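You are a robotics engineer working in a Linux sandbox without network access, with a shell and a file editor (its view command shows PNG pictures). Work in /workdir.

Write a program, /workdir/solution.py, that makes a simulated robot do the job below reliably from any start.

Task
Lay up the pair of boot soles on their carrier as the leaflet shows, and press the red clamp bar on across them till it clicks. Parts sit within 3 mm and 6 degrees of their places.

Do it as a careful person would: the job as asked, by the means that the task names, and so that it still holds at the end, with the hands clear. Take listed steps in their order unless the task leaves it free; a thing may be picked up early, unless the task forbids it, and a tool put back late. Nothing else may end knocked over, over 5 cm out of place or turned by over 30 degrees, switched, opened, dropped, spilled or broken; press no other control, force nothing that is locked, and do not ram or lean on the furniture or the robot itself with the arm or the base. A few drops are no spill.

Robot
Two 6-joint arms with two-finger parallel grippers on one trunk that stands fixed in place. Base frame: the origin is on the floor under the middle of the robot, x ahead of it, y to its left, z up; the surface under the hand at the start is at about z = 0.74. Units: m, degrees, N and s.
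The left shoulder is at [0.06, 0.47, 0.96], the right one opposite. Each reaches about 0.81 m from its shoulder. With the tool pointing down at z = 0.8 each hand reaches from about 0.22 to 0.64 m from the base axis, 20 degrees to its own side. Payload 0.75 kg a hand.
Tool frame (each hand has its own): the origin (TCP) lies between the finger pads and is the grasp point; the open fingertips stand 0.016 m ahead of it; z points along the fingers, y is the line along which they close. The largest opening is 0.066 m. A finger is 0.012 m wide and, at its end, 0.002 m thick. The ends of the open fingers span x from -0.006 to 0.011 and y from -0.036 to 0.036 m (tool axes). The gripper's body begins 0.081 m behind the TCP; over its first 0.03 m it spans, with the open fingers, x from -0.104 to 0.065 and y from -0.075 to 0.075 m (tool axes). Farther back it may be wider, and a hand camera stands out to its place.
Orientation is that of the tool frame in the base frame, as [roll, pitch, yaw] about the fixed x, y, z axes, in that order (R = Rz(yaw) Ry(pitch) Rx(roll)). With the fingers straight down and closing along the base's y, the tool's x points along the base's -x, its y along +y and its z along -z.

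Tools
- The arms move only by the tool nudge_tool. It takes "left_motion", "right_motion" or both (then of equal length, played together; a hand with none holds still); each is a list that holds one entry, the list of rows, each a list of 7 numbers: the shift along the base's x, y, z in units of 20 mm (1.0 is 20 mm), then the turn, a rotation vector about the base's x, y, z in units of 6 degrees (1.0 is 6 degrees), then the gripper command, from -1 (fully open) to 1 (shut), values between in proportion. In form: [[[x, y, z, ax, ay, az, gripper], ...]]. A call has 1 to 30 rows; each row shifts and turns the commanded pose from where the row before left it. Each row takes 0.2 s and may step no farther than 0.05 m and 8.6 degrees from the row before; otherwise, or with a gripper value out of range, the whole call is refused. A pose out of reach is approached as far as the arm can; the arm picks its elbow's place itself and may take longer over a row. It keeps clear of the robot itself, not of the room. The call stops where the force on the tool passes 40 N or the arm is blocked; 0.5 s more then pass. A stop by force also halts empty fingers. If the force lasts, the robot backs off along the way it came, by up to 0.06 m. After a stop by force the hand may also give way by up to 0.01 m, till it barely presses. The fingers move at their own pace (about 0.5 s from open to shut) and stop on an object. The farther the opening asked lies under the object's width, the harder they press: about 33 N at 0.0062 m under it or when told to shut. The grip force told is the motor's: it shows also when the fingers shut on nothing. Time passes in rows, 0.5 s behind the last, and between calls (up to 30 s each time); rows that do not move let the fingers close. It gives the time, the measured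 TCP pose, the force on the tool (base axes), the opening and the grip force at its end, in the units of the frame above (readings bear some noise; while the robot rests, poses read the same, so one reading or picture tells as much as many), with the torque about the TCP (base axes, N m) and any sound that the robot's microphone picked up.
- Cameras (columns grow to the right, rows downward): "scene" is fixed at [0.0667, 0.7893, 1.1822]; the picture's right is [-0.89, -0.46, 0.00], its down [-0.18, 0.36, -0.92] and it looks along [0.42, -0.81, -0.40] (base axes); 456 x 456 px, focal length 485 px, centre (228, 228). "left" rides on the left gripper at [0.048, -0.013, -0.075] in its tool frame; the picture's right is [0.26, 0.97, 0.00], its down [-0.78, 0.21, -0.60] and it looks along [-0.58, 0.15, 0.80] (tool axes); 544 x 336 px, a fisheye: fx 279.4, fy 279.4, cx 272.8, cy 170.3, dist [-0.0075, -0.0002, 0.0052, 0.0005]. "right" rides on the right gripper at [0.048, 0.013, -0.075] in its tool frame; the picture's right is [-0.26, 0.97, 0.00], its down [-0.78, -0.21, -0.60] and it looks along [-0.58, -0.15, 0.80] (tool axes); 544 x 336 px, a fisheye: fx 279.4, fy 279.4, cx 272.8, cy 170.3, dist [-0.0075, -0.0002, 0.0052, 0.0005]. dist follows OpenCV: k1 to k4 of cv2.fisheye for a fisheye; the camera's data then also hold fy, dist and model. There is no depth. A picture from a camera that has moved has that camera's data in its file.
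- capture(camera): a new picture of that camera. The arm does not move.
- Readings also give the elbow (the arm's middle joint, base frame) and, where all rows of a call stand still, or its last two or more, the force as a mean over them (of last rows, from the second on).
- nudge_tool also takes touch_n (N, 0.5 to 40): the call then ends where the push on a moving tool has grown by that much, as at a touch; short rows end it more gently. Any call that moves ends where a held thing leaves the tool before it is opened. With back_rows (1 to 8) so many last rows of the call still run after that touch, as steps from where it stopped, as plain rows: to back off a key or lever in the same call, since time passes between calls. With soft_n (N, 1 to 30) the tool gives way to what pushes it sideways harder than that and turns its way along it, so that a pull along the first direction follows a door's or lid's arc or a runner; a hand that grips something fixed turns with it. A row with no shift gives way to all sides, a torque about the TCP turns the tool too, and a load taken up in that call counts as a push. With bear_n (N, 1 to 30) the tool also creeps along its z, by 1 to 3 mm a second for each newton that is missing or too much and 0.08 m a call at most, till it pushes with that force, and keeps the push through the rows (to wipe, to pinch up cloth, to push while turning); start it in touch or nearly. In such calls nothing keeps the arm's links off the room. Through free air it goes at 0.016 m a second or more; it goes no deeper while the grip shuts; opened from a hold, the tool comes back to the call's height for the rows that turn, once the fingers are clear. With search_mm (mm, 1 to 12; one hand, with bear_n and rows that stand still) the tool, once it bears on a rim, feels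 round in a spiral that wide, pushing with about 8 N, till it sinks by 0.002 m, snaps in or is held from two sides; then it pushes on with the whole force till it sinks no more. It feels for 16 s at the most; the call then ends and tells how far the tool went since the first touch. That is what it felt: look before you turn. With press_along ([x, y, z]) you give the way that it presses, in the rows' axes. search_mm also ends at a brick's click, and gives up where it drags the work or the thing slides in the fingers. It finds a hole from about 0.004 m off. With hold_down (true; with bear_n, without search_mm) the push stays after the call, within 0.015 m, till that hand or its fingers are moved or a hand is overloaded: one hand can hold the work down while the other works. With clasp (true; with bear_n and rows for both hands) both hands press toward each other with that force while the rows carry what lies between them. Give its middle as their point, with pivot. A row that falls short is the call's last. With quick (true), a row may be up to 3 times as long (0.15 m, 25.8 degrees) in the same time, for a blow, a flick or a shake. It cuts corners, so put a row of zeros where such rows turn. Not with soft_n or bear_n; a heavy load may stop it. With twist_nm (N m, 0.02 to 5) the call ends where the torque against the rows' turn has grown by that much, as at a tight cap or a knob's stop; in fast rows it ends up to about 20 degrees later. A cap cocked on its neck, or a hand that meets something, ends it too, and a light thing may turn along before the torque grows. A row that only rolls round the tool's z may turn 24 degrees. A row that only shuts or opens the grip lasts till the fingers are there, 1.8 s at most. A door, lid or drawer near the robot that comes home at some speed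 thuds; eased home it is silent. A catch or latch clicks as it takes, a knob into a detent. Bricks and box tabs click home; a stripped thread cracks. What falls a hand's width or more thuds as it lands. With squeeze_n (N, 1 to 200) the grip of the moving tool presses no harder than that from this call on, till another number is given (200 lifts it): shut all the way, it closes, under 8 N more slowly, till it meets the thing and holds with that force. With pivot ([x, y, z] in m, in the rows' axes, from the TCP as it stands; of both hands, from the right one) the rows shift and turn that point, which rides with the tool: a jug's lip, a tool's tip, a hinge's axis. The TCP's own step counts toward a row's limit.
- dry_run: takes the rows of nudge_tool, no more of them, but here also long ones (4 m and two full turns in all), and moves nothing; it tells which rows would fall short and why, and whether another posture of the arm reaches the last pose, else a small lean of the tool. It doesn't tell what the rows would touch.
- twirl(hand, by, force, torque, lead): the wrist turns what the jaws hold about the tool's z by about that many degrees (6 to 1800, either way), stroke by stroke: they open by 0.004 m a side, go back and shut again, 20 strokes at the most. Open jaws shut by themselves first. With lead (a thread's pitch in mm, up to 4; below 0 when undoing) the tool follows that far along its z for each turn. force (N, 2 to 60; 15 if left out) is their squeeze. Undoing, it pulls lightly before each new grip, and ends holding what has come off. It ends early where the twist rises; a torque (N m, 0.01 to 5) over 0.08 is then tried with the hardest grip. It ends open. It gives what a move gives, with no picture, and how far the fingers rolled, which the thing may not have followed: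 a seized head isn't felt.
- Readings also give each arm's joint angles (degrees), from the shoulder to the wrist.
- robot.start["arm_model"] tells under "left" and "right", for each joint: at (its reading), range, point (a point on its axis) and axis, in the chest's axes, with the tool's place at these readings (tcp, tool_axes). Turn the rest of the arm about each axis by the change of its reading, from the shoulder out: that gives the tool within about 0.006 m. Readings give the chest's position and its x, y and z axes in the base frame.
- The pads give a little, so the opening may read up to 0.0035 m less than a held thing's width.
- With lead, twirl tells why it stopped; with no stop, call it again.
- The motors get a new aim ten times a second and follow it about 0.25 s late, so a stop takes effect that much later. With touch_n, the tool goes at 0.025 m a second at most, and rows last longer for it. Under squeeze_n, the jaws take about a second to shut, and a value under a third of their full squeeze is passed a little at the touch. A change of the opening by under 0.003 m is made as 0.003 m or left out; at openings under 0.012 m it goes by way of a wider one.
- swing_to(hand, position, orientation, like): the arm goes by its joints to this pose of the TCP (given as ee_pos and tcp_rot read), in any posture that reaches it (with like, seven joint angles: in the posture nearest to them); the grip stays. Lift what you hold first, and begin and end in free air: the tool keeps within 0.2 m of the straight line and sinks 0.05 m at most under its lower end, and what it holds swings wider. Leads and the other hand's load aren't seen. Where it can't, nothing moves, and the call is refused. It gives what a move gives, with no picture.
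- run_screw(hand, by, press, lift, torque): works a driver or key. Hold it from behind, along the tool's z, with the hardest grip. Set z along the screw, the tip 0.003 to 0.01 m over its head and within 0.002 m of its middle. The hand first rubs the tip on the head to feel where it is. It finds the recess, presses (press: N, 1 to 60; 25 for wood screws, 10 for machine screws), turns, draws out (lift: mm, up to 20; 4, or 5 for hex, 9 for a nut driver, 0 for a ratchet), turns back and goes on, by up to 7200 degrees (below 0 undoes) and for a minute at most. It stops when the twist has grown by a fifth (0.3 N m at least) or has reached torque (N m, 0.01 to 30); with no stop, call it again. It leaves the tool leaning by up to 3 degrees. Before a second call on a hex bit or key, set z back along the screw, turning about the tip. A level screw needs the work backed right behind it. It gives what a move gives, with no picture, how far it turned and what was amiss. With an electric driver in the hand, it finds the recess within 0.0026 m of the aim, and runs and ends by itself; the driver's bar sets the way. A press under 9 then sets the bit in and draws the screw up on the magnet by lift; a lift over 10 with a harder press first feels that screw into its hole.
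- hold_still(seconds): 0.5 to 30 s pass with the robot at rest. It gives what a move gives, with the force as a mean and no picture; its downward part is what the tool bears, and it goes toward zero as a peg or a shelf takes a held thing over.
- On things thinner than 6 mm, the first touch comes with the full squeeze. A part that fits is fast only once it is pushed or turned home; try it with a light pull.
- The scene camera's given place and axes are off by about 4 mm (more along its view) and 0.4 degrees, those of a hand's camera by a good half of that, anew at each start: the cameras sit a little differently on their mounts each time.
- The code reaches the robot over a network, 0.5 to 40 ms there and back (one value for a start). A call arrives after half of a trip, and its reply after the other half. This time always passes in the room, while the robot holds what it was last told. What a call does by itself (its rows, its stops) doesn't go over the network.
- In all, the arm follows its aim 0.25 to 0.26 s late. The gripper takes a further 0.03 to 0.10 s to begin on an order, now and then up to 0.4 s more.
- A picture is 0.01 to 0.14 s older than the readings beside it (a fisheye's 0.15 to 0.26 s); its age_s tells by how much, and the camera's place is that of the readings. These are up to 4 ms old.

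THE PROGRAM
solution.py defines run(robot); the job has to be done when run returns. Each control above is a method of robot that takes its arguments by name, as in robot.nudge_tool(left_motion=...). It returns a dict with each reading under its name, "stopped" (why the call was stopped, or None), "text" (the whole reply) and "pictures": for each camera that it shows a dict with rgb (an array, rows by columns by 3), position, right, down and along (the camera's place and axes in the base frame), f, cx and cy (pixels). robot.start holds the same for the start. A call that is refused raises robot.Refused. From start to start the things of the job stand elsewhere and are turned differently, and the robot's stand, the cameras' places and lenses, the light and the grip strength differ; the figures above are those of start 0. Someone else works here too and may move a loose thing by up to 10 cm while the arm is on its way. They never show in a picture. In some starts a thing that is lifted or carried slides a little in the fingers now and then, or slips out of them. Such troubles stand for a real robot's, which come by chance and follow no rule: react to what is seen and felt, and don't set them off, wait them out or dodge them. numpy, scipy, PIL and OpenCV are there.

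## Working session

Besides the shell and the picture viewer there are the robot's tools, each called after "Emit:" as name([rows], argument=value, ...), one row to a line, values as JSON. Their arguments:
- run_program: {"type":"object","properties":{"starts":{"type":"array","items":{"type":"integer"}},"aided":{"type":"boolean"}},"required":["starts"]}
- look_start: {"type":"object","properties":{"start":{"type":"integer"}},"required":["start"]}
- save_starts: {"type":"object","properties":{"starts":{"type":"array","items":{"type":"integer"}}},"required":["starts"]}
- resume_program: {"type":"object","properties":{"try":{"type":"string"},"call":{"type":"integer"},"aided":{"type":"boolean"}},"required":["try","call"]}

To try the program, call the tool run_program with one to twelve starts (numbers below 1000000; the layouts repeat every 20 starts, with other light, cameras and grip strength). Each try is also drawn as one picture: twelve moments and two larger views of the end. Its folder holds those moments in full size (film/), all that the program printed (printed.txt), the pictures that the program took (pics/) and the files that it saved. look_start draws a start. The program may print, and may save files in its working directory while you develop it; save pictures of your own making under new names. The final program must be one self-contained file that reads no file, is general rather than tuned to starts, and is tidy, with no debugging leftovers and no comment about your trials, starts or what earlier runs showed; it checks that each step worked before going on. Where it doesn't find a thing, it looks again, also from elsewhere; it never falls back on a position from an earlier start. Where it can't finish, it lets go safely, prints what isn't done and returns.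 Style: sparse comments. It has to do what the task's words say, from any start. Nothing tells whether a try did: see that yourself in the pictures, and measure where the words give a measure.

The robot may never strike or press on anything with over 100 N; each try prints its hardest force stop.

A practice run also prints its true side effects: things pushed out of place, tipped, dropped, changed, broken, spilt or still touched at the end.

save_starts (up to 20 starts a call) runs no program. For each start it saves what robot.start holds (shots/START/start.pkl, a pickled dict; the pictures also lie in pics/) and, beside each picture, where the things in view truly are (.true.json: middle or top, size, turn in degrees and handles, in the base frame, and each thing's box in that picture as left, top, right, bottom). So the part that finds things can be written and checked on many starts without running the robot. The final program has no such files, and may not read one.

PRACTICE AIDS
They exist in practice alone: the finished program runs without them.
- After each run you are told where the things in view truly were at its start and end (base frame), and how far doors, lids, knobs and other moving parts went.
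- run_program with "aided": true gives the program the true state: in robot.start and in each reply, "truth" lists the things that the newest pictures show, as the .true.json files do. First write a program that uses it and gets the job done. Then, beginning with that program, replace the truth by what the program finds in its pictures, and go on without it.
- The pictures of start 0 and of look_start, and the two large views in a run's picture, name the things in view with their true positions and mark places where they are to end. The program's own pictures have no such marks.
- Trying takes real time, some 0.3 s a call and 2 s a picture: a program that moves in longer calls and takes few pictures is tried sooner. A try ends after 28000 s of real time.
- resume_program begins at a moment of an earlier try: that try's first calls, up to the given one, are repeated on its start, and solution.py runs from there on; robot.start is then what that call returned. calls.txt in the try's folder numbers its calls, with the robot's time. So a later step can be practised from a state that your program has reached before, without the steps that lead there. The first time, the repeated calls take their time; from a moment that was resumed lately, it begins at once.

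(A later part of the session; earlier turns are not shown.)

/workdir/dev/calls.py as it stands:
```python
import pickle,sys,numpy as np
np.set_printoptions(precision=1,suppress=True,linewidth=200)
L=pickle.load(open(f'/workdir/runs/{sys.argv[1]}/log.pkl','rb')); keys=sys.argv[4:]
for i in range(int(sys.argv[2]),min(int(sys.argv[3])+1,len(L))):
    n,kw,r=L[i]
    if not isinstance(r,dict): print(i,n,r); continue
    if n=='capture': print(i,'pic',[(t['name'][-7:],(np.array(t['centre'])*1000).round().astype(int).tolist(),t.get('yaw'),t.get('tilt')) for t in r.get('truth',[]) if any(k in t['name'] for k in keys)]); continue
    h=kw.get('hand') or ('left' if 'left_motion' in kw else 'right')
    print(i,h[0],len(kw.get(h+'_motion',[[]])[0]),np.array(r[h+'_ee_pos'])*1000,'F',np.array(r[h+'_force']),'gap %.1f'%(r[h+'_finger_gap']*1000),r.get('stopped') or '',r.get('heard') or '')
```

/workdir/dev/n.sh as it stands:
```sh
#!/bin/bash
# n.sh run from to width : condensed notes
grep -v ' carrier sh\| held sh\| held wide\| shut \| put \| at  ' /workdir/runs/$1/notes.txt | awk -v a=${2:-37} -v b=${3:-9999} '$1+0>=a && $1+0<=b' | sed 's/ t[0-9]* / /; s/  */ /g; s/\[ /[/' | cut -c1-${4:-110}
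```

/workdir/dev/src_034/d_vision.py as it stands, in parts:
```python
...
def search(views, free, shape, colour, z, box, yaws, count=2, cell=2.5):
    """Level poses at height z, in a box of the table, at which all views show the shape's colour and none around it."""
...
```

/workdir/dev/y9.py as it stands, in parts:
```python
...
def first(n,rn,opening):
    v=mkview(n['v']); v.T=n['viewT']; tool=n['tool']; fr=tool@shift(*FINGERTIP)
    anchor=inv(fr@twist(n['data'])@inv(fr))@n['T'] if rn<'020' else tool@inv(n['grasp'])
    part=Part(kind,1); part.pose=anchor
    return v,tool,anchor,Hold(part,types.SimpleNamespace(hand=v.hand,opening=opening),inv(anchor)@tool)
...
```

```bash
cd /workdir && cat > dev/t35.py <<'E'
import glob,re,numpy as np,sys
for b in sys.argv[1:]:
    R={}; D=[]; first={}
    for d in sorted(glob.glob(f'/workdir/runs/{b}*/notes.txt')):
        k=None;n=0
        for l in list(open(d))+['0 t0 plan  left x left 0 0']:
            if ' plan ' in l:
                if k and n: R.setdefault(k,[]).append(n)
                k=l.split()[-4]; n=0
            if ' poke ' in l:
                n+=1
                if n==1: first.setdefault(k,[]).append([float(x) for x in re.search(r'\[(.*)\]',l).group(1).split()][:2])
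            if ' dry ' in l: D.append([float(x) for x in re.search(r'\[(.*)\]',l).group(1).split()][:2])
    print(b,' '.join('%s %.2f(%d%%>3, e%.2f)'%(k,np.mean(v),100*np.mean(np.array(v)>3),np.median(np.hypot(*np.array(first[k]).T))) for k,v in R.items()),'dry %.2f'%np.median(np.hypot(*np.array(D).T)))
E
python3 dev/t35.py 022 024 025 027 030 031 033 034 035; dev/n.sh 035_start264 78 177 130
```

```text
78 right heel cushion sh0.88 n120 [-0.16 -0.8 0.9 0.2 -0.18 0.13 0.88 0.27]
78 inspect [-0.16 -0.8 0.9 0.2 -0.18 0.13 0.88]
78 plan left shank left 0.3 15
82 left shank sh0.85 n110 [0.49 -0.37 1.78 0.36 -0.09 0.22 0.85 0.83]
91 dry [-0.3 1.73 -1.84 -0.01]
93 dry [-1.33 0.15 -2.38 0.19]
95 dry [0.93 -0.35 -0.28 -0.16]
97 dry [0.38 -1.28 1.18 -0.1 ]
99 dry [-0.9 1.54 0.44 0.38]
101 dry [0.04 0.12 -0.59 0.08]
103 poke [3.21 -2.69 -0.21 4.27 7.33 7.72 1. ]
106 dry [0.51 -1.27 0.87 -0.45]
108 dry [0.26 -0.31 0.96 -0.01]
110 poke [0.74 -0.8 0.46 1.1 4.88 6.11 2.5 ]
113 dry [-0.35 1.46 0.06 0.37]
115 dry [0.59 0.03 2.4 -0.23]
117 poke [3.2 -2.5 -0.39 4.21 7.05 7.67 2.7 ]
120 dry [-0.65 0.24 0.42 0.13]
122 dry [-0.2 -2.17 0.82 -0.12]
124 dry [1.04 1.49 -1.41 0.07]
126 dry [-0.44 -0.68 1.39 0.2 ]
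128 dry [0.24 0.42 -0.95 -0.21]
130 poke [3.04 -0.4 -0.3 3.08 5.8 7.61 3.1 ]
133 dry [-0.57 -0.96 1.76 0.03]
135 dry [0.47 1.42 -1.44 0.1 ]
137 dry [0.12 -2.01 1.96 0.05]
139 dry [0.38 0.81 0.08 0.06]
141 dry [-0.92 -0.39 0.26 -0.06]
143 dry [0.32 0.43 -1.66 -0.23]
145 poke [0.24 -0.79 -0.22 0.97 6.16 6.44 0.7 ]
148 dry [-0.72 -0.4 0.76 0.17]
150 dry [0.26 2.16 -1.14 0.17]
152 dry [-1. -1.43 -0.7 -0.26]
154 dry [0.84 -1.44 3.03 -0.07]
156 dry [-0.52 0.15 0.15 0.02]
158 poke [0.56 -0.53 0.32 0.73 3.7 5.58 5.1 ]
161 dry [0.19 1.74 -0.51 0.08]
163 dry [-1.19 0.37 0.5 0.13]
165 dry [1.25 0.46 1.49 -0.19]
167 dry [-0.38 0.11 -1.3 0.01]
169 poke [0.23 -0.56 0.31 0.76 4.79 5.43 -0.1 ]
177 left shank sh0.93 n220 [-0.01 -0.59 0.17 0.17 -0.11 -0.04 0.93 0.2 ]
177 inspect [-0.01 -0.59 0.17 0.17 -0.11 -0.04 0.93]
177 plan right shank right 26.6 10
177 plan left insole right 4.7 -20Traceback (most recent call last):
  File "/workdir/dev/t35.py", line 14, in <module>
    print(b,' '.join('%s %.2f(%d%%>3, e%.2f)'%(k,np.mean(v),100*np.mean(np.array(v)>3),np.median(np.hypot(*np.array(first[k]).T))) for k,v in R.items()),'dry %.2f'%np.median(np.hypot(*np.array(D).T)))
                                                                                                                                                                              ~~~~~~~~^^^^^^^^^^^^^^^^
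TypeError: hypot() takes from 2 to 3 positional arguments but 0 were given
```

```bash
cd /workdir && sed -i "s/'dry %.2f'%np.median(np.hypot(\*np.array(D).T)))/'dry %.2f'%(np.median(np.hypot(*np.array(D).T)) if D else 0))/" dev/t35.py && python3 dev/t35.py 022 024 025 027 030 031 033 034 035; python3 dev/calls.py 035_start264 88 112 shank | cut -c1-150; grep -h "^1[01][0-9] .*\(held\|carrier\)" runs/035_start264/notes.txt
```

```text
022 cushion 1.69(3%>3, e0.86) shank 1.83(8%>3, e0.79) pad 1.96(11%>3, e1.20) counter 2.38(20%>3, e1.34) guard 2.29(17%>3, e1.52) insole 1.20(0%>3, e1.09) bar 1.25(0%>3, e0.87) dry 0.00
024 cushion 2.54(20%>3, e1.15) shank 2.00(13%>3, e0.88) pad 1.89(10%>3, e1.33) counter 3.75(46%>3, e1.15) guard 2.44(23%>3, e1.82) insole 1.19(0%>3, e1.08) bar 1.36(0%>3, e1.22) dry 1.08
025 cushion 2.21(20%>3, e1.05) shank 2.00(8%>3, e0.83) pad 1.43(3%>3, e1.28) counter 1.83(12%>3, e1.19) guard 1.38(3%>3, e1.25) insole 1.14(0%>3, e1.08) bar 1.71(7%>3, e1.30) dry 1.02
027 cushion 1.50(4%>3, e0.79) shank 2.17(20%>3, e0.83) pad 1.55(6%>3, e1.04) counter 1.71(12%>3, e0.74) guard 1.20(1%>3, e2.00) insole 1.08(0%>3, e1.20) bar 1.62(7%>3, e0.74) dry 0.98
030 cushion 1.46(8%>3, e0.90) shank 2.17(20%>3, e0.76) pad 1.55(9%>3, e1.45) counter 1.67(8%>3, e0.80) guard 1.45(9%>3, e1.30) insole 1.09(0%>3, e1.16) bar 2.47(23%>3, e1.26) dry 1.01
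031 cushion 1.38(4%>3, e1.04) shank 2.21(16%>3, e0.59) pad 1.33(0%>3, e1.13) counter 2.24(20%>3, e1.07) guard 1.37(3%>3, e1.40) insole 1.31(2%>3, e1.40) bar 1.43(7%>3, e1.07) dry 1.02
033 cushion 2.08(16%>3, e0.76) shank 1.86(18%>3, e0.57) pad 1.07(0%>3, e0.89) counter 1.32(4%>3, e0.69) guard 1.68(9%>3, e1.31) insole 1.08(0%>3, e1.16) bar 1.07(0%>3, e0.81) dry 1.01
034 cushion 1.48(8%>3, e0.76) shank 2.70(30%>3, e0.73) pad 1.38(6%>3, e1.08) counter 2.35(26%>3, e1.09) guard 1.32(3%>3, e0.88) insole 1.15(2%>3, e1.02) bar 1.40(10%>3, e0.48) dry 0.95
035 cushion 1.50(8%>3, e1.14) shank 2.42(25%>3, e0.86) insole 1.18(0%>3, e1.31) pad 1.73(13%>3, e1.15) counter 2.54(15%>3, e1.83) guard 1.40(0%>3, e1.18) bar 1.00(0%>3, e0.57) dry 1.02
88 pic [('n shank', [477, 228, 778], -89.0, 0), ('n shank', [534, -385, 754], -93.0, 0)]
89 l 24 [461.   29.7 807.7] F [-3.4  4.  -0.6] gap 17.0  
90 pic [('n shank', [465, 24, 795], -92.0, 2), ('n shank', [534, -385, 754], -93.0, 0)]
91 l 8 [464.   30.2 800.9] F [ 0.9 -1.3 -0.5] gap 17.0  
92 l 7 [463.1  31.2 808.1] F [-0.4  0.3 -0.2] gap 17.0  
93 l 8 [463.   28.6 800.4] F [-0.5 -0.3 -1.5] gap 17.0  
94 l 7 [462.2  28.8 807.6] F [-0.1 -1.5 -1.6] gap 17.0  
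95 l 8 [465.2  28.1 802.5] F [-1.9  3.3 -1.1] gap 17.0  
96 l 6 [464.8  28.2 808.4] F [-1.9  1.  -1. ] gap 17.0  
97 l 9 [464.5  27.3 803.9] F [ 1.4 -1.6 -0.6] gap 17.0  
98 l 6 [464.1  28.  806.7] F [ 1.9 -2.2 -1.3] gap 17.0  
99 l 9 [463.4  30.  803.2] F [-2.4  3.1 -0.9] gap 17.0  
100 l 6 [462.9  30.3 809.1] F [ 3.5 -4.7 -0.2] gap 17.0  
101 l 8 [464.3  28.6 802.2] F [-3.6  3.8 -1. ] gap 17.0  
102 l 8 [465.8  27.7 797.2] F [-0.4  0.5  1. ] gap 17.0  
103 pic [('n shank', [469, 22, 784], -93.0, 2), ('n shank', [534, -385, 754], -93.0, 0)]
104 l 6 [465.8  28.  804.5] F [ 2.9 -3.6 -0.1] gap 17.0  
105 pic [('n shank', [469, 22, 791], -93.0, 2), ('n shank', [534, -385, 754], -93.0, 0)]
106 l 8 [464.   29.3 799.4] F [ 2.3 -3.4 -0.5] gap 17.0  
107 l 6 [463.3  29.9 803.3] F [ 3.2 -4.  -0.7] gap 17.0  
108 l 8 [463.8  30.2 799.5] F [ 1.6 -2.2 -0.2] gap 17.0  
109 l 8 [463.6  29.5 795. ] F [-4.3  4.8  2.5] gap 17.0  
110 pic [('n shank', [467, 24, 782], -92.0, 2), ('n shank', [534, -385, 754], -93.0, 0)]
111 l 7 [463.5  29.5 805.1] F [-0.9  1.9 -1.1] gap 17.0  
112 pic [('n shank', [467, 24, 792], -92.0, 2), ('n shank', [534, -385, 754], -93.0, 0)]
103 t254 held sh0.83 n71 [ 0.09 -0.07  0.08 -0.17  0.09  0.01]
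103 t254 held wide sh0.84 n69 [ 0.   -0.03 -0.04 -1.2  -0.31 -0.07]
103 t254 carrier sh0.95 n187 [-0.    0.6  -0.53 -0.17  0.17 -0.16]
105 t256 held sh0.84 n71 [ 0.12 -0.05  0.17 -0.15  0.32  0.09]
105 t256 held wide sh0.85 n69 [-0.13 -0.05  0.15 -1.33 -0.35 -0.06]
105 t256 carrier sh0.94 n208 [ 0.36  0.77 -1.18 -0.04  0.04 -0.09]
110 t265 held sh0.82 n72 [ 0.05 -0.07  0.16 -0.19  0.75  0.19]
110 t265 held wide sh0.86 n70 [-0.09 -0.05  0.1  -1.32  0.27  0.08]
110 t265 carrier sh0.95 n169 [-0.13 -0.28 -0.54 -0.15  0.17 -0.08]
112 t267 held sh0.86 n72 [ 0.15 -0.06  0.2  -0.22  0.97  0.24]
112 t267 carrier sh0.94 n204 [ 0.27  0.31 -0.3   0.03  0.08 -0.07]
117 t275 held sh0.82 n72 [ 0.05 -0.04  0.1  -0.18  0.73  0.14]
117 t275 held wide sh0.85 n70 [-0.14 -0.02 -0.03 -1.45  0.08  0.01]
117 t275 carrier sh0.95 n187 [-0.18 -0.14 -0.17 -0.15  0.12 -0.05]
119 t277 held sh0.85 n72 [ 0.2  -0.01  0.15 -0.12  1.11  0.24]
119 t277 held wide sh0.85 n72 [ 0.25 -0.02  0.22 -0.55  1.25  0.27]
119 t277 carrier sh0.94 n206 [ 0.15 -0.18 -0.51 -0.16  0.02 -0.08]
```

Emit:
run_program(starts=[280,281,282,283,285,287,288,289,290,291,292,293], aided=true)

```text
start 280: the program ran to its end; ended at 1100 s after 511 calls; force stops 0; side effects: none; picture: runs/036_start280/film.png
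truly, at the start (base frame, m): sole carrier middle [0.488, 0.0, 0.769], turned -90.0 degrees; heel counter middle [0.35, 0.213, 0.775], turned 71.0 degrees; toe guard middle [0.613, 0.208, 0.766], turned -90.0 degrees; heel cushion middle [0.442, 0.195, 0.754], turned -113.0 degrees; nylon shank middle [0.478, 0.278, 0.754], turned -90.0 degrees; forefoot pad middle [0.533, 0.2, 0.754], turned -90.0 degrees; left insole middle [0.48, -0.39, 0.763], turned -87.0 degrees; heel counter middle [0.334, -0.235, 0.775], turned -85.0 degrees; toe guard middle [0.617, -0.225, 0.766], turned -69.0 degrees; heel cushion middle [0.438, -0.243, 0.754], turned 78.0 degrees; nylon shank middle [0.392, -0.327, 0.754], turned -104.0 degrees; forefoot pad middle [0.515, -0.208, 0.754], turned -87.0 degrees; right insole middle [0.487, 0.379, 0.763], turned -90.0 degrees; clamp bar middle [0.485, -0.462, 0.756], turned -177.0 degrees; sole parts board middle [0.488, 0.29, 0.75], turned -90.0 degrees; sole parts board middle [0.477, -0.32, 0.75], turned -87.0 degrees
truly, at the end (base frame, m): sole carrier middle [0.488, 0.001, 0.769], turned -90.0 degrees; heel counter middle [0.37, 0.075, 0.798], turned -90.0 degrees; toe guard middle [0.604, 0.059, 0.789], turned -98.0 degrees; left insole middle [0.487, 0.066, 0.784], turned -90.0 degrees; heel counter middle [0.37, -0.073, 0.798], turned -89.0 degrees; toe guard middle [0.604, -0.058, 0.789], turned -83.0 degrees; right insole middle [0.488, -0.064, 0.784], turned -90.0 degrees; clamp bar middle [0.488, 0.001, 0.794], turned 89.0 degrees; sole parts board middle [0.477, -0.32, 0.75], turned -87.0 degrees; sole parts board middle [0.488, 0.29, 0.75], turned -90.0 degrees; orange t-shirt middle [0.506, -0.698, 0.784], its own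 corners (two of the hem, then the upper outer ends) [[0.6, -0.689, 0.744], [0.496, -0.717, 0.742], [0.587, -0.569, 0.752], [0.575, -0.757, 0.741]], the middle of its top edge [0.396, -0.665, 0.744], 12% lying open
Both soles are laid up and the clamp bar has clicked.

start 281: the program ran to its end; ended at 1306 s after 581 calls; force stops 0; side effects: none; picture: runs/036_start281/film.png
truly, at the start (base frame, m): sole carrier middle [0.538, -0.05, 0.769], turned -90.0 degrees; heel counter middle [0.396, 0.161, 0.775], turned 35.0 degrees; toe guard middle [0.69, 0.163, 0.765], turned 176.0 degrees; heel cushion middle [0.498, 0.131, 0.754], turned -25.0 degrees; nylon shank middle [0.56, 0.228, 0.754], turned -94.0 degrees; forefoot pad middle [0.583, 0.15, 0.754], turned -90.0 degrees; left insole middle [0.537, -0.429, 0.763], turned -90.0 degrees; heel counter middle [0.43, -0.272, 0.775], turned 78.0 degrees; toe guard middle [0.714, -0.285, 0.764], turned -98.0 degrees; heel cushion middle [0.532, -0.279, 0.754], turned 85.0 degrees; nylon shank middle [0.528, -0.328, 0.754], turned -90.0 degrees; forefoot pad middle [0.619, -0.246, 0.754], turned -176.0 degrees; right insole middle [0.537, 0.329, 0.763], turned -90.0 degrees; clamp bar middle [0.573, -0.514, 0.756], turned -178.0 degrees; sole parts board middle [0.538, -0.36, 0.75], turned -90.0 degrees; sole parts board middle [0.538, 0.24, 0.75], turned -90.0 degrees
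truly, at the end (base frame, m): sole carrier middle [0.513, -0.054, 0.769], turned -90.0 degrees; heel counter middle [0.396, 0.021, 0.798], turned -93.0 degrees; toe guard middle [0.63, 0.005, 0.789], turned -96.0 degrees; left insole middle [0.512, 0.01, 0.784], turned -91.0 degrees; heel counter middle [0.395, -0.128, 0.798], turned -90.0 degrees; toe guard middle [0.63, -0.113, 0.789], turned -83.0 degrees; right insole middle [0.511, -0.119, 0.784], turned -90.0 degrees; clamp bar middle [0.513, -0.054, 0.794], turned 90.0 degrees; sole parts board middle [0.538, -0.36, 0.75], turned -90.0 degrees; sole parts board middle [0.538, 0.24, 0.75], turned -90.0 degrees; orange t-shirt middle [0.556, -0.748, 0.784], its own corners (two of the hem, then the upper outer ends) [[0.65, -0.739, 0.744], [0.546, -0.767, 0.742], [0.637, -0.619, 0.752], [0.625, -0.807, 0.741]], the middle of its top edge [0.446, -0.715, 0.744], 12% lying open
Both soles are laid up and the clamp bar has clicked.

start 282: the program ran to its end; ended at 1253 s after 570 calls; force stops 0; side effects: none; picture: runs/036_start282/film.png
truly, at the start (base frame, m): sole carrier middle [0.488, 0.0, 0.769], turned -90.0 degrees; heel counter middle [0.306, 0.216, 0.772], turned 90.0 degrees; toe guard middle [0.613, 0.208, 0.766], turned -90.0 degrees; heel cushion middle [0.433, 0.175, 0.754], turned -123.0 degrees; nylon shank middle [0.505, 0.285, 0.754], turned 119.0 degrees; forefoot pad middle [0.532, 0.211, 0.754], turned 170.0 degrees; left insole middle [0.487, -0.379, 0.763], turned -90.0 degrees; heel counter middle [0.32, -0.196, 0.775], turned 99.0 degrees; toe guard middle [0.659, -0.201, 0.764], turned 177.0 degrees; heel cushion middle [0.458, -0.195, 0.754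], turned -90.0 degrees; nylon shank middle [0.454, -0.289, 0.754], turned -173.0 degrees; forefoot pad middle [0.541, -0.244, 0.754], turned 165.0 degrees; right insole middle [0.487, 0.379, 0.763], turned -90.0 degrees; clamp bar middle [0.488, -0.452, 0.756], turned 180.0 degrees; sole parts board middle [0.488, 0.29, 0.75], turned -90.0 degrees; sole parts board middle [0.488, -0.31, 0.75], turned -90.0 degrees
truly, at the end (base frame, m): sole carrier middle [0.485, -0.001, 0.769], turned -91.0 degrees; heel counter middle [0.368, 0.075, 0.798], turned -91.0 degrees; toe guard middle [0.602, 0.056, 0.789], turned -98.0 degrees; left insole middle [0.484, 0.065, 0.784], turned -90.0 degrees; heel counter middle [0.366, -0.074, 0.798], turned -90.0 degrees; toe guard middle [0.601, -0.061, 0.789], turned -84.0 degrees; right insole middle [0.484, -0.066, 0.784], turned -91.0 degrees; clamp bar middle [0.485, -0.001, 0.794], turned 89.0 degrees; sole parts board middle [0.488, 0.29, 0.75], turned -90.0 degrees; sole parts board middle [0.488, -0.31, 0.75], turned -90.0 degrees; orange t-shirt middle [0.506, -0.698, 0.784], its own corners (two of the hem, then the upper outer ends) [[0.6, -0.689, 0.744], [0.496, -0.717, 0.742], [0.587, -0.569, 0.752], [0.575, -0.757, 0.741]], the middle of its top edge [0.396, -0.665, 0.744], 12% lying open
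Both soles are laid up and the clamp bar has clicked.

start 283: the program ran to its end; ended at 1241 s after 566 calls; force stops 0; side effects: none; picture: runs/036_start283/film.png
truly, at the start (base frame, m): sole carrier middle [0.488, 0.1, 0.769], turned -90.0 degrees; heel counter middle [0.342, 0.3, 0.775], turned -149.0 degrees; toe guard middle [0.632, 0.324, 0.766], turned -73.0 degrees; heel cushion middle [0.449, 0.28, 0.754], turned 79.0 degrees; nylon shank middle [0.494, 0.377, 0.754], turned 117.0 degrees; forefoot pad middle [0.533, 0.3, 0.754], turned -90.0 degrees; left insole middle [0.487, -0.279, 0.763], turned -90.0 degrees; heel counter middle [0.377, -0.15, 0.775], turned -178.0 degrees; toe guard middle [0.613, -0.108, 0.766], turned -90.0 degrees; heel cushion middle [0.43, -0.077, 0.754], turned -42.0 degrees; nylon shank middle [0.652, -0.22, 0.754], turned 172.0 degrees; forefoot pad middle [0.533, -0.1, 0.754], turned -90.0 degrees; right insole middle [0.487, 0.479, 0.763], turned -90.0 degrees; clamp bar middle [0.5, -0.363, 0.756], turned -1.0 degrees; sole parts board middle [0.488, 0.39, 0.75], turned -90.0 degrees; sole parts board middle [0.488, -0.21, 0.75], turned -90.0 degrees
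truly, at the end (base frame, m): sole carrier middle [0.487, 0.098, 0.769], turned -90.0 degrees; heel counter middle [0.369, 0.172, 0.798], turned -90.0 degrees; toe guard middle [0.604, 0.157, 0.789], turned -97.0 degrees; left insole middle [0.485, 0.163, 0.784], turned -90.0 degrees; heel counter middle [0.37, 0.024, 0.798], turned -90.0 degrees; toe guard middle [0.604, 0.04, 0.789], turned -82.0 degrees; right insole middle [0.488, 0.032, 0.784], turned -90.0 degrees; clamp bar middle [0.487, 0.098, 0.794], turned 90.0 degrees; sole parts board middle [0.488, 0.39, 0.75], turned -90.0 degrees; orange t-shirt middle [0.506, -0.598, 0.784], its own corners (two of the hem, then the upper outer ends) [[0.6, -0.589, 0.744], [0.496, -0.617, 0.742], [0.587, -0.469, 0.752], [0.575, -0.657, 0.741]], the middle of its top edge [0.396, -0.565, 0.744], 12% lying open; sole parts board middle [0.488, -0.21, 0.75], turned -90.0 degrees
Both soles are laid up and the clamp bar has clicked.

start 285: the program ran to its end; ended at 988 s after 447 calls; force stops 0; side effects: none; picture: runs/036_start285/film.png
truly, at the start (base frame, m): sole carrier middle [0.488, 0.05, 0.769], turned -90.0 degrees; heel counter middle [0.357, 0.295, 0.775], turned 6.0 degrees; toe guard middle [0.613, 0.258, 0.766], turned -90.0 degrees; heel cushion middle [0.458, 0.245, 0.754], turned -90.0 degrees; nylon shank middle [0.478, 0.328, 0.754], turned -90.0 degrees; forefoot pad middle [0.533, 0.25, 0.754], turned -90.0 degrees; left insole middle [0.487, -0.329, 0.763], turned -90.0 degrees; heel counter middle [0.324, -0.173, 0.774], turned 18.0 degrees; toe guard middle [0.661, -0.16, 0.764], turned -100.0 degrees; heel cushion middle [0.428, -0.14, 0.754], turned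 110.0 degrees; nylon shank middle [0.436, -0.239, 0.754], turned -122.0 degrees; forefoot pad middle [0.533, -0.15, 0.754], turned -90.0 degrees; right insole middle [0.487, 0.429, 0.763], turned -90.0 degrees; clamp bar middle [0.488, -0.402, 0.756], turned -180.0 degrees; sole parts board middle [0.488, -0.26, 0.75], turned -90.0 degrees; sole parts board middle [0.488, 0.34, 0.75], turned -90.0 degrees
truly, at the end (base frame, m): sole carrier middle [0.488, 0.05, 0.769], turned -90.0 degrees; heel counter middle [0.37, 0.124, 0.798], turned -90.0 degrees; toe guard middle [0.605, 0.108, 0.789], turned -98.0 degrees; left insole middle [0.487, 0.115, 0.784], turned -90.0 degrees; heel counter middle [0.37, -0.024, 0.798], turned -91.0 degrees; toe guard middle [0.605, -0.009, 0.789], turned -84.0 degrees; right insole middle [0.487, -0.015, 0.784], turned -90.0 degrees; clamp bar middle [0.488, 0.05, 0.794], turned 90.0 degrees; sole parts board middle [0.488, 0.34, 0.75], turned -90.0 degrees; sole parts board middle [0.488, -0.26, 0.75], turned -90.0 degrees; orange t-shirt middle [0.506, -0.648, 0.784], its own corners (two of the hem, then the upper outer ends) [[0.6, -0.639, 0.744], [0.496, -0.667, 0.742], [0.587, -0.519, 0.752], [0.575, -0.707, 0.741]], the middle of its top edge [0.396, -0.615, 0.744], 12% lying open
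Both soles are laid up and the clamp bar has clicked.

start 287: the program ran to its end; ended at 1074 s after 489 calls; force stops 0; side effects: none; picture: runs/036_start287/film.png
truly, at the start (base frame, m): sole carrier middle [0.438, 0.0, 0.769], turned -90.0 degrees; heel counter middle [0.318, 0.205, 0.775], turned -90.0 degrees; toe guard middle [0.563, 0.208, 0.766], turned -90.0 degrees; heel cushion middle [0.408, 0.195, 0.754], turned -90.0 degrees; nylon shank middle [0.471, 0.276, 0.754], turned 84.0 degrees; forefoot pad middle [0.483, 0.2, 0.754], turned -90.0 degrees; left insole middle [0.438, -0.379, 0.763], turned -90.0 degrees; heel counter middle [0.324, -0.237, 0.775], turned -78.0 degrees; toe guard middle [0.616, -0.232, 0.764], turned 47.0 degrees; heel cushion middle [0.408, -0.195, 0.754], turned -90.0 degrees; nylon shank middle [0.458, -0.261, 0.754], turned 85.0 degrees; forefoot pad middle [0.483, -0.2, 0.754], turned -90.0 degrees; right insole middle [0.437, 0.379, 0.763], turned -90.0 degrees; clamp bar middle [0.438, -0.452, 0.756], turned -180.0 degrees; sole parts board middle [0.438, 0.29, 0.75], turned -90.0 degrees; sole parts board middle [0.438, -0.31, 0.75], turned -90.0 degrees
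truly, at the end (base frame, m): sole carrier middle [0.438, 0.0, 0.769], turned -90.0 degrees; heel counter middle [0.32, 0.074, 0.798], turned -90.0 degrees; toe guard middle [0.554, 0.059, 0.789], turned -97.0 degrees; left insole middle [0.436, 0.066, 0.784], turned -90.0 degrees; heel counter middle [0.32, -0.074, 0.798], turned -90.0 degrees; toe guard middle [0.554, -0.058, 0.789], turned -83.0 degrees; right insole middle [0.437, -0.065, 0.784], turned -90.0 degrees; clamp bar middle [0.438, 0.0, 0.794], turned 90.0 degrees; sole parts board middle [0.438, -0.31, 0.75], turned -90.0 degrees; sole parts board middle [0.438, 0.29, 0.75], turned -90.0 degrees; orange t-shirt middle [0.457, -0.697, 0.784], its own corners (two of the hem, then the upper outer ends) [[0.551, -0.689, 0.744], [0.446, -0.717, 0.742], [0.537, -0.568, 0.752], [0.526, -0.757, 0.741]], the middle of its top edge [0.346, -0.665, 0.744], 12% lying open; polishing cloth middle [0.72, 0.388, 0.761], its own corners [[0.674, 0.345, 0.745], [0.721, 0.298, 0.745], [0.779, 0.433, 0.745], [0.659, 0.402, 0.752]], 22% lying open; edge fence middle [0.543, 0.752, 0.769], turned -180.0 degrees; rag tray middle [0.723, 0.365, 0.757], turned -90.0 degrees
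Both soles are laid up and the clamp bar has clicked.

start 288: the program ran to its end; ended at 1160 s after 529 calls; force stops 0; side effects: none; picture: runs/036_start288/film.png
truly, at the start (base frame, m): sole carrier middle [0.538, 0.0, 0.769], turned -90.0 degrees; heel counter middle [0.405, 0.237, 0.775], turned -18.0 degrees; toe guard middle [0.671, 0.214, 0.766], turned -90.0 degrees; heel cushion middle [0.514, 0.182, 0.754], turned -94.0 degrees; nylon shank middle [0.55, 0.27, 0.754], turned 105.0 degrees; forefoot pad middle [0.591, 0.206, 0.754], turned -90.0 degrees; left insole middle [0.581, -0.403, 0.763], turned -84.0 degrees; heel counter middle [0.443, -0.243, 0.775], turned -84.0 degrees; toe guard middle [0.687, -0.219, 0.766], turned -84.0 degrees; heel cushion middle [0.543, -0.21, 0.754], turned 23.0 degrees; nylon shank middle [0.482, -0.335, 0.754], turned 46.0 degrees; forefoot pad middle [0.606, -0.22, 0.754], turned -84.0 degrees; right insole middle [0.545, 0.386, 0.763], turned -90.0 degrees; clamp bar middle [0.589, -0.476, 0.756], turned -174.0 degrees; sole parts board middle [0.546, 0.296, 0.75], turned -90.0 degrees; sole parts board middle [0.574, -0.334, 0.75], turned -84.0 degrees
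truly, at the end (base frame, m): sole carrier middle [0.513, -0.006, 0.769], turned -92.0 degrees; heel counter middle [0.398, 0.071, 0.798], turned -92.0 degrees; toe guard middle [0.631, 0.049, 0.789], turned -98.0 degrees; left insole middle [0.514, 0.059, 0.784], turned -91.0 degrees; heel counter middle [0.393, -0.077, 0.798], turned -92.0 degrees; toe guard middle [0.627, -0.068, 0.789], turned -85.0 degrees; right insole middle [0.509, -0.071, 0.784], turned -92.0 degrees; clamp bar middle [0.513, -0.006, 0.794], turned -92.0 degrees; sole parts board middle [0.574, -0.334, 0.75], turned -84.0 degrees; sole parts board middle [0.546, 0.296, 0.75], turned -90.0 degrees; orange t-shirt middle [0.556, -0.698, 0.784], its own corners (two of the hem, then the upper outer ends) [[0.65, -0.689, 0.744], [0.546, -0.717, 0.742], [0.637, -0.569, 0.752], [0.625, -0.757, 0.741]], the middle of its top edge [0.446, -0.665, 0.744], 12% lying open
Both soles are laid up and the clamp bar has clicked.

start 289: the program ran to its end; ended at 1117 s after 501 calls; force stops 0; side effects: none; picture: runs/036_start289/film.png
truly, at the start (base frame, m): sole carrier middle [0.488, 0.0, 0.769], turned -90.0 degrees; heel counter middle [0.32, 0.202, 0.773], turned 166.0 degrees; toe guard middle [0.613, 0.208, 0.766], turned -90.0 degrees; heel cushion middle [0.458, 0.195, 0.754], turned -90.0 degrees; nylon shank middle [0.478, 0.278, 0.754], turned -90.0 degrees; forefoot pad middle [0.533, 0.2, 0.754], turned -90.0 degrees; left insole middle [0.487, -0.379, 0.763], turned -90.0 degrees; heel counter middle [0.35, -0.22, 0.775], turned 52.0 degrees; toe guard middle [0.627, -0.252, 0.766], turned 12.0 degrees; heel cushion middle [0.465, -0.219, 0.754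], turned -80.0 degrees; nylon shank middle [0.469, -0.301, 0.754], turned -160.0 degrees; forefoot pad middle [0.533, -0.2, 0.754], turned -90.0 degrees; right insole middle [0.487, 0.379, 0.763], turned -90.0 degrees; clamp bar middle [0.488, -0.452, 0.756], turned -180.0 degrees; sole parts board middle [0.488, 0.29, 0.75], turned -90.0 degrees; sole parts board middle [0.488, -0.31, 0.75], turned -90.0 degrees
truly, at the end (base frame, m): sole carrier middle [0.488, 0.0, 0.769], turned -90.0 degrees; heel counter middle [0.37, 0.074, 0.798], turned -90.0 degrees; toe guard middle [0.604, 0.059, 0.789], turned -97.0 degrees; left insole middle [0.486, 0.065, 0.784], turned -90.0 degrees; heel counter middle [0.37, -0.074, 0.798], turned -90.0 degrees; toe guard middle [0.604, -0.059, 0.789], turned -84.0 degrees; right insole middle [0.486, -0.065, 0.784], turned -90.0 degrees; clamp bar middle [0.488, 0.0, 0.794], turned 90.0 degrees; sole parts board middle [0.488, -0.31, 0.75], turned -90.0 degrees; sole parts board middle [0.488, 0.29, 0.75], turned -90.0 degrees; orange t-shirt middle [0.506, -0.698, 0.784], its own corners (two of the hem, then the upper outer ends) [[0.6, -0.689, 0.744], [0.496, -0.717, 0.742], [0.587, -0.569, 0.752], [0.575, -0.757, 0.741]], the middle of its top edge [0.396, -0.665, 0.744], 12% lying open
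Both soles are laid up and the clamp bar has clicked.

start 290: the program ran to its end; ended at 1233 s after 547 calls; force stops 0; side effects: none; picture: runs/036_start290/film.png
truly, at the start (base frame, m): sole carrier middle [0.488, 0.05, 0.769], turned -90.0 degrees; heel counter middle [0.368, 0.255, 0.775], turned -90.0 degrees; toe guard middle [0.636, 0.297, 0.766], turned -77.0 degrees; heel cushion middle [0.44, 0.231, 0.754], turned 156.0 degrees; nylon shank middle [0.506, 0.332, 0.754], turned 50.0 degrees; forefoot pad middle [0.533, 0.25, 0.754], turned -90.0 degrees; left insole middle [0.487, -0.329, 0.763], turned -90.0 degrees; heel counter middle [0.334, -0.15, 0.774], turned -1.0 degrees; toe guard middle [0.622, -0.202, 0.766], turned 68.0 degrees; heel cushion middle [0.47, -0.143, 0.754], turned 83.0 degrees; nylon shank middle [0.412, -0.248, 0.754], turned 57.0 degrees; forefoot pad middle [0.533, -0.15, 0.754], turned -90.0 degrees; right insole middle [0.487, 0.429, 0.763], turned -90.0 degrees; clamp bar middle [0.488, -0.402, 0.756], turned -180.0 degrees; sole parts board middle [0.488, -0.26, 0.75], turned -90.0 degrees; sole parts board middle [0.488, 0.34, 0.75], turned -90.0 degrees
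truly, at the end (base frame, m): sole carrier middle [0.487, 0.05, 0.769], turned -90.0 degrees; heel counter middle [0.37, 0.125, 0.798], turned -93.0 degrees; toe guard middle [0.604, 0.109, 0.789], turned -97.0 degrees; left insole middle [0.487, 0.115, 0.784], turned -90.0 degrees; heel counter middle [0.37, -0.024, 0.798], turned -90.0 degrees; toe guard middle [0.604, -0.008, 0.789], turned -84.0 degrees; right insole middle [0.486, -0.014, 0.784], turned -90.0 degrees; clamp bar middle [0.487, 0.05, 0.794], turned 90.0 degrees; sole parts board middle [0.488, 0.34, 0.75], turned -90.0 degrees; sole parts board middle [0.488, -0.26, 0.75], turned -90.0 degrees; orange t-shirt middle [0.506, -0.648, 0.784], its own corners (two of the hem, then the upper outer ends) [[0.6, -0.639, 0.744], [0.496, -0.667, 0.742], [0.587, -0.519, 0.752], [0.575, -0.707, 0.741]], the middle of its top edge [0.396, -0.615, 0.744], 12% lying open
Both soles are laid up and the clamp bar has clicked.

start 291: the program ran to its end; ended at 1338 s after 602 calls; force stops 0; side effects: none; picture: runs/036_start291/film.png
truly, at the start (base frame, m): sole carrier middle [0.488, 0.0, 0.769], turned -90.0 degrees; heel counter middle [0.365, 0.238, 0.775], turned -136.0 degrees; toe guard middle [0.613, 0.208, 0.766], turned -90.0 degrees; heel cushion middle [0.458, 0.195, 0.754], turned -90.0 degrees; nylon shank middle [0.478, 0.278, 0.754], turned -90.0 degrees; forefoot pad middle [0.533, 0.2, 0.754], turned -90.0 degrees; left insole middle [0.488, -0.386, 0.763], turned -90.0 degrees; heel counter middle [0.337, -0.225, 0.775], turned 176.0 degrees; toe guard middle [0.641, -0.221, 0.765], turned 1.0 degrees; heel cushion middle [0.444, -0.223, 0.754], turned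 -64.0 degrees; nylon shank middle [0.478, -0.285, 0.754], turned -90.0 degrees; forefoot pad middle [0.535, -0.22, 0.754], turned 72.0 degrees; right insole middle [0.487, 0.379, 0.763], turned -90.0 degrees; clamp bar middle [0.488, -0.459, 0.756], turned -180.0 degrees; sole parts board middle [0.488, 0.29, 0.75], turned -90.0 degrees; sole parts board middle [0.488, -0.317, 0.75], turned -90.0 degrees
truly, at the end (base frame, m): sole carrier middle [0.488, -0.003, 0.769], turned -90.0 degrees; heel counter middle [0.371, 0.072, 0.798], turned -90.0 degrees; toe guard middle [0.606, 0.055, 0.789], turned -97.0 degrees; left insole middle [0.489, 0.062, 0.784], turned -90.0 degrees; heel counter middle [0.37, -0.076, 0.798], turned -91.0 degrees; toe guard middle [0.605, -0.062, 0.789], turned -83.0 degrees; right insole middle [0.487, -0.069, 0.784], turned -91.0 degrees; clamp bar middle [0.488, -0.003, 0.794], turned 89.0 degrees; sole parts board middle [0.488, -0.317, 0.75], turned -90.0 degrees; sole parts board middle [0.488, 0.29, 0.75], turned -90.0 degrees; orange t-shirt middle [0.506, -0.698, 0.784], its own corners (two of the hem, then the upper outer ends) [[0.6, -0.689, 0.744], [0.496, -0.717, 0.742], [0.587, -0.569, 0.752], [0.575, -0.757, 0.741]], the middle of its top edge [0.396, -0.665, 0.744], 12% lying open
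Both soles are laid up and the clamp bar has clicked.

start 292: the program ran to its end; ended at 1482 s after 685 calls; force stops 0; side effects: none; picture: runs/036_start292/film.png
truly, at the start (base frame, m): sole carrier middle [0.488, 0.0, 0.769], turned -90.0 degrees; heel counter middle [0.316, 0.229, 0.774], turned -57.0 degrees; toe guard middle [0.613, 0.208, 0.766], turned -90.0 degrees; heel cushion middle [0.458, 0.195, 0.754], turned -90.0 degrees; nylon shank middle [0.524, 0.299, 0.754], turned 66.0 degrees; forefoot pad middle [0.533, 0.2, 0.754], turned -90.0 degrees; left insole middle [0.487, -0.379, 0.763], turned -90.0 degrees; heel counter middle [0.368, -0.205, 0.775], turned -90.0 degrees; toe guard middle [0.671, -0.216, 0.764], turned 134.0 degrees; heel cushion middle [0.458, -0.195, 0.754], turned -90.0 degrees; nylon shank middle [0.392, -0.303, 0.754], turned 135.0 degrees; forefoot pad middle [0.564, -0.228, 0.754], turned -4.0 degrees; right insole middle [0.487, 0.379, 0.763], turned -90.0 degrees; clamp bar middle [0.488, -0.452, 0.756], turned -180.0 degrees; sole parts board middle [0.488, 0.29, 0.75], turned -90.0 degrees
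truly, at the end (base frame, m): sole carrier middle [0.488, 0.003, 0.769], turned -90.0 degrees; heel counter middle [0.369, 0.076, 0.798], turned -91.0 degrees; toe guard middle [0.604, 0.062, 0.789], turned -96.0 degrees; left insole middle [0.486, 0.067, 0.784], turned -89.0 degrees; heel counter middle [0.371, -0.073, 0.798], turned -88.0 degrees; toe guard middle [0.605, -0.056, 0.789], turned -83.0 degrees; right insole middle [0.487, -0.063, 0.784], turned -90.0 degrees; clamp bar middle [0.488, 0.003, 0.794], turned 90.0 degrees; sole parts board middle [0.488, 0.29, 0.75], turned -90.0 degrees; sole parts board middle [0.488, -0.31, 0.75], turned -90.0 degrees; orange t-shirt middle [0.506, -0.698, 0.784], its own corners (two of the hem, then the upper outer ends) [[0.6, -0.689, 0.744], [0.496, -0.717, 0.742], [0.587, -0.569, 0.752], [0.575, -0.757, 0.741]], the middle of its top edge [0.396, -0.665, 0.744], 12% lying open
Both soles are laid up and the clamp bar has clicked.

start 293: the program ran to its end; ended at 1181 s after 531 calls; force stops 0; side effects: none; picture: runs/036_start293/film.png
truly, at the start (base frame, m): sole carrier middle [0.538, 0.0, 0.769], turned -90.0 degrees; heel counter middle [0.401, 0.231, 0.775], turned 149.0 degrees; toe guard middle [0.663, 0.208, 0.766], turned -90.0 degrees; heel cushion middle [0.508, 0.195, 0.754], turned -90.0 degrees; nylon shank middle [0.528, 0.278, 0.754], turned -90.0 degrees; forefoot pad middle [0.583, 0.2, 0.754], turned -90.0 degrees; left insole middle [0.538, -0.379, 0.763], turned -90.0 degrees; heel counter middle [0.418, -0.205, 0.775], turned -90.0 degrees; toe guard middle [0.705, -0.247, 0.766], turned 72.0 degrees; heel cushion middle [0.515, -0.175, 0.754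], turned 127.0 degrees; nylon shank middle [0.549, -0.282, 0.754], turned -135.0 degrees; forefoot pad middle [0.583, -0.2, 0.754], turned -90.0 degrees; right insole middle [0.537, 0.379, 0.763], turned -90.0 degrees; clamp bar middle [0.538, -0.452, 0.756], turned -180.0 degrees; sole parts board middle [0.538, -0.31, 0.75], turned -90.0 degrees
truly, at the end (base frame, m): sole carrier middle [0.511, -0.007, 0.769], turned -91.0 degrees; heel counter middle [0.394, 0.068, 0.798], turned -91.0 degrees; toe guard middle [0.628, 0.05, 0.789], turned -97.0 degrees; left insole middle [0.512, 0.058, 0.784], turned -91.0 degrees; heel counter middle [0.392, -0.08, 0.798], turned -91.0 degrees; toe guard middle [0.626, -0.067, 0.789], turned -84.0 degrees; right insole middle [0.509, -0.072, 0.784], turned -91.0 degrees; clamp bar middle [0.511, -0.007, 0.794], turned 89.0 degrees; sole parts board middle [0.538, -0.31, 0.75], turned -90.0 degrees; sole parts board middle [0.538, 0.29, 0.75], turned -90.0 degrees; orange t-shirt middle [0.557, -0.697, 0.784], its own corners (two of the hem, then the upper outer ends) [[0.651, -0.689, 0.744], [0.546, -0.717, 0.742], [0.637, -0.568, 0.752], [0.626, -0.757, 0.741]], the middle of its top edge [0.446, -0.665, 0.744], 12% lying open
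Both soles are laid up and the clamp bar has clicked.
```

```bash
cd /workdir; python3 dev/s.py '036*' | fold -w 230; python3 dev/fin.py '036*'
```

```text
== 036_start280
36 lehecu l10 p3. | 77 rihecu r10 p1. | 99 lesh l15 p4. | 160 rish r10 p1. | 181 lefopa l25 p1. | 215 rifopa r25 p1. | 236 leheco l10 p3. | 271 riheco r10 p1. | 293 letogu l35 p2. | 319 ritogu r35 p3.......... i[4.2 -1.6 -0.5 w0.7
] | 370 lein r-15 p1 l5 p1. | 411 riin l-15 p1 r0 p1... | 469 clba r25 p1. | 494 reach 15 25 {502 snap} 30.
== 036_start281
 | 36 reach | 41 post | 48 lehecu l10 p2. | 87 rihecu r10 p1. | 115 lesh l20 p1. | 146 rish r10 p1. | 171 lefopa l35 p1. | 201 rifopa r25 p5. | 285 leheco l10 p1. | 312 riheco r10 p1. | 340 letogu l35 p1 l40 p1. | 390 ritogu r45 p
2...... i[0.2 -0.4 3.0 w0.8].... | 431 lein r-25 p4. | 481 riin l40 p1 r5 p1... | 544 clba r15 p1. | 567 reach 15 {572 snap} 25.
== 036_start282
36 lehecu l10 p4. | 87 rihecu r10 p1. | 107 lesh l15 p4. | 173 rish r10 p1. | 193 lefopa l25 p2. | 239 rifopa r25 p1. | 263 leheco l10 p1. | 288 riheco r10 p1. | 318 letogu l35 p1. | 341 ritogu r40 r45 p1 r40 p3 i[-0.8 0.9 1.9 w0.
6]......... i[3.8 -0.6 -1.1 w0.8] | 430 lein r-15 p1 l0 p1. | 479 riin l-15 p1 r0 p1... | 532 clba r25 p1. | 553 reach 15 25 {561 snap} 30.
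== 036_start283
36 lehecu l10 p2. | 71 rihecu r10 p5. | 146 lesh l15 p1. | 174 rish r35 p3. | 219 lefopa l10 p1. | 240 rifopa r15 p1 r40 p2. | 289 leheco l10 p1. | 312 riheco r10 p3. | 354 letogu l20 p2. | 394 ritogu r40 p1 i[0.2 0.5 2.0 w0.7]...
....... | 437 lein r35(9.3) p1 l0 p1. | 481 riin l-10 p1... | 523 clba r30 p1. | 550 reach 15 {557 snap} 25.
== 036_start285
36 lehecu l10 p1. | 64 rihecu r10 p2. | 91 lesh l10 p1. | 114 rish r15 p1. | 138 lefopa l20 p1. | 164 rifopa r35 p1. | 186 leheco l10 p3. | 222 riheco r10 p4. | 270 letogu l25 p1. | 292 ritogu r40 p1........... | 330 lein r20 p1 l
0 p1. | 371 riin l-20 p1... | 410 clba r30 p1. | 430 reach 15 {437 snap} 25.
== 036_start287
36 lehecu l10 p1. | 56 rihecu r10 p1. | 78 lesh l10 p1. | 102 rish r10 p1. | 126 lefopa l20 p1. | 151 rifopa r15 p1. | 171 leheco l10 p1. | 194 riheco r10 p4. | 243 letogu l25 p2. | 277 ritogu r20 p1 r25 p2........... | 340 lein r
-5 p1 l0 p3. | 396 riin l-10 p1 r0 p1... | 454 clba r15 p1. | 475 reach 15 {480 snap} 25.
== 036_start288
 | 37 reach | 41 post | 48 lehecu l10 p2. | 84 rihecu r10 p1. | 108 lesh l15 p1. | 131 rish r10 p4. | 186 lefopa l30 p1. | 217 rifopa r30 p1. | 242 leheco l10 p2. | 267 riheco r10 p1. | 291 letogu l40 p1. | 316 ritogu r35 p1......
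..... | 354 lein r-15(12.1) p1 l20 p1 l10 p1. | 417 riin l25 p1 r5 p1.... | 479 reach | 485 post | 492 clba r25 p1. | 514 reach 15 25 {520 snap} 30.
== 036_start289
36 lehecu l10 p1. | 64 rihecu r10 p1. | 94 lesh l15 p1. | 117 rish r10 p2. | 163 lefopa l25 p1. | 184 rifopa r25 p1. | 209 leheco l10 p1. | 232 riheco r10 p4. | 280 letogu l35 p1. | 301 ritogu r20 p1 r35 p1.......... i[2.5 -0.4 -0
.3 w0.8] | 358 lein r-15 p1 l5 p1. | 404 riin l-15 p1 r5 p1... | 459 clba r25 p1. | 487 reach 15 {492 snap} 25.
== 036_start290
36 lehecu l10 p1. | 61 rihecu r10 p4. | 117 lesh l15 p1. | 143 rish r15 p1. | 176 lefopa l25 p1. | 196 rifopa r30 p1. | 224 leheco l10 p1. | 249 riheco r15 p4. | 290 letogu l30 p1. | 311 ritogu r20 p1 r40 p2 i[0.2 -0.4 2.1 w0.9]..
........ | 385 lein r20 p1 l0 <413 SLIP>.... i[-1.3 3.2 -2.3 w0.8]... l0 p1. | 466 riin l-20 p1... | 511 clba r30 p1. | 531 reach 15 {538 snap} 25.
== 036_start291
36 lehecu l10 p1. | 59 rihecu r10 p1. | 80 lesh l15 p2. | 115 rish r10 p2. | 155 lefopa l25 p1. | 186 rifopa r25 p1. | 219 leheco l10 l10 p1. | 255 riheco r10 p4. | 302 letogu l35 p1. | 325 ritogu r20 p1 r35 p3.......... i[2.7 -0.
9 -0.4 w0.8] | 399 lein r-15 p1 l5 <426 SLIP>........ l-5 p1. | 483 riin l20 p1 r5 p1.... | 549 clba r25 p3. | 588 reach 15 {593 snap} 25.
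== 036_start292
36 lehecu l10 p1. | 56 rihecu r10 r10 p1. | 92 lesh l15 p1. | 121 rish r10 p2. | 156 lefopa l25 p2. | 190 rifopa r30 <200 SLIP> r10 p1 r30 p2. | 262 leheco l10 <272 the fingers missed the left heel counter> l10 <283 the fingers mi
ssed the left heel counter> l10 p1. | 311 riheco r10 p1. | 334 letogu l35 p7 i[0.5 3.9 8.1 w0.7] i[0.5 3.9 8.0 w0.7] <419 the left toe guard does not sit in its place> l35 p1. | 447 ritogu r30 p1 r40 p3........... | 534 lein r20 p
1 l5 p2. | 587 riin l20 p1 r0 p1... | 645 clba r25 p1. | 668 reach 15 {676 snap} 25.
== 036_start293
 | 36 reach | 40 post | 47 lehecu l10 p1. | 71 rihecu r10 r10 p1. | 103 lesh l15 p7. | 176 rish r10 p1. | 196 lefopa l30 p1. | 225 rifopa r30 p1. | 251 leheco l10 p1. | 275 riheco r10 p2. | 308 letogu l40 p1. | 333 ritogu r25 p1 r
40 p2...... i[0.1 0.2 2.8 w0.8].... | 392 lein r25(10.5) p1 l0 p1. | 433 riin l25 p1 r5 p1... | 490 clba r20 p1. | 515 reach 15 25 {521 snap} 30.
036_start280 
036_start281 
036_start282 
036_start283 rins(2.0 -1.0 0.0 y0 t0 @565)
036_start285 
036_start287 
036_start288 rpad(0.9 1.7 0.0 y1 t0 @528)
036_start289 
036_start290 
036_start291 rcus(0.0 2.0 0.0 y0 t0 @601) lins(2.0 0.0 0.0 y0 t0 @601)
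036_start292 lsha(-2.0 -0.4 0.0 y0 t0 @684) rcou(1.0 -2.0 0.0 y2 t0 @684)
036_start293 
```

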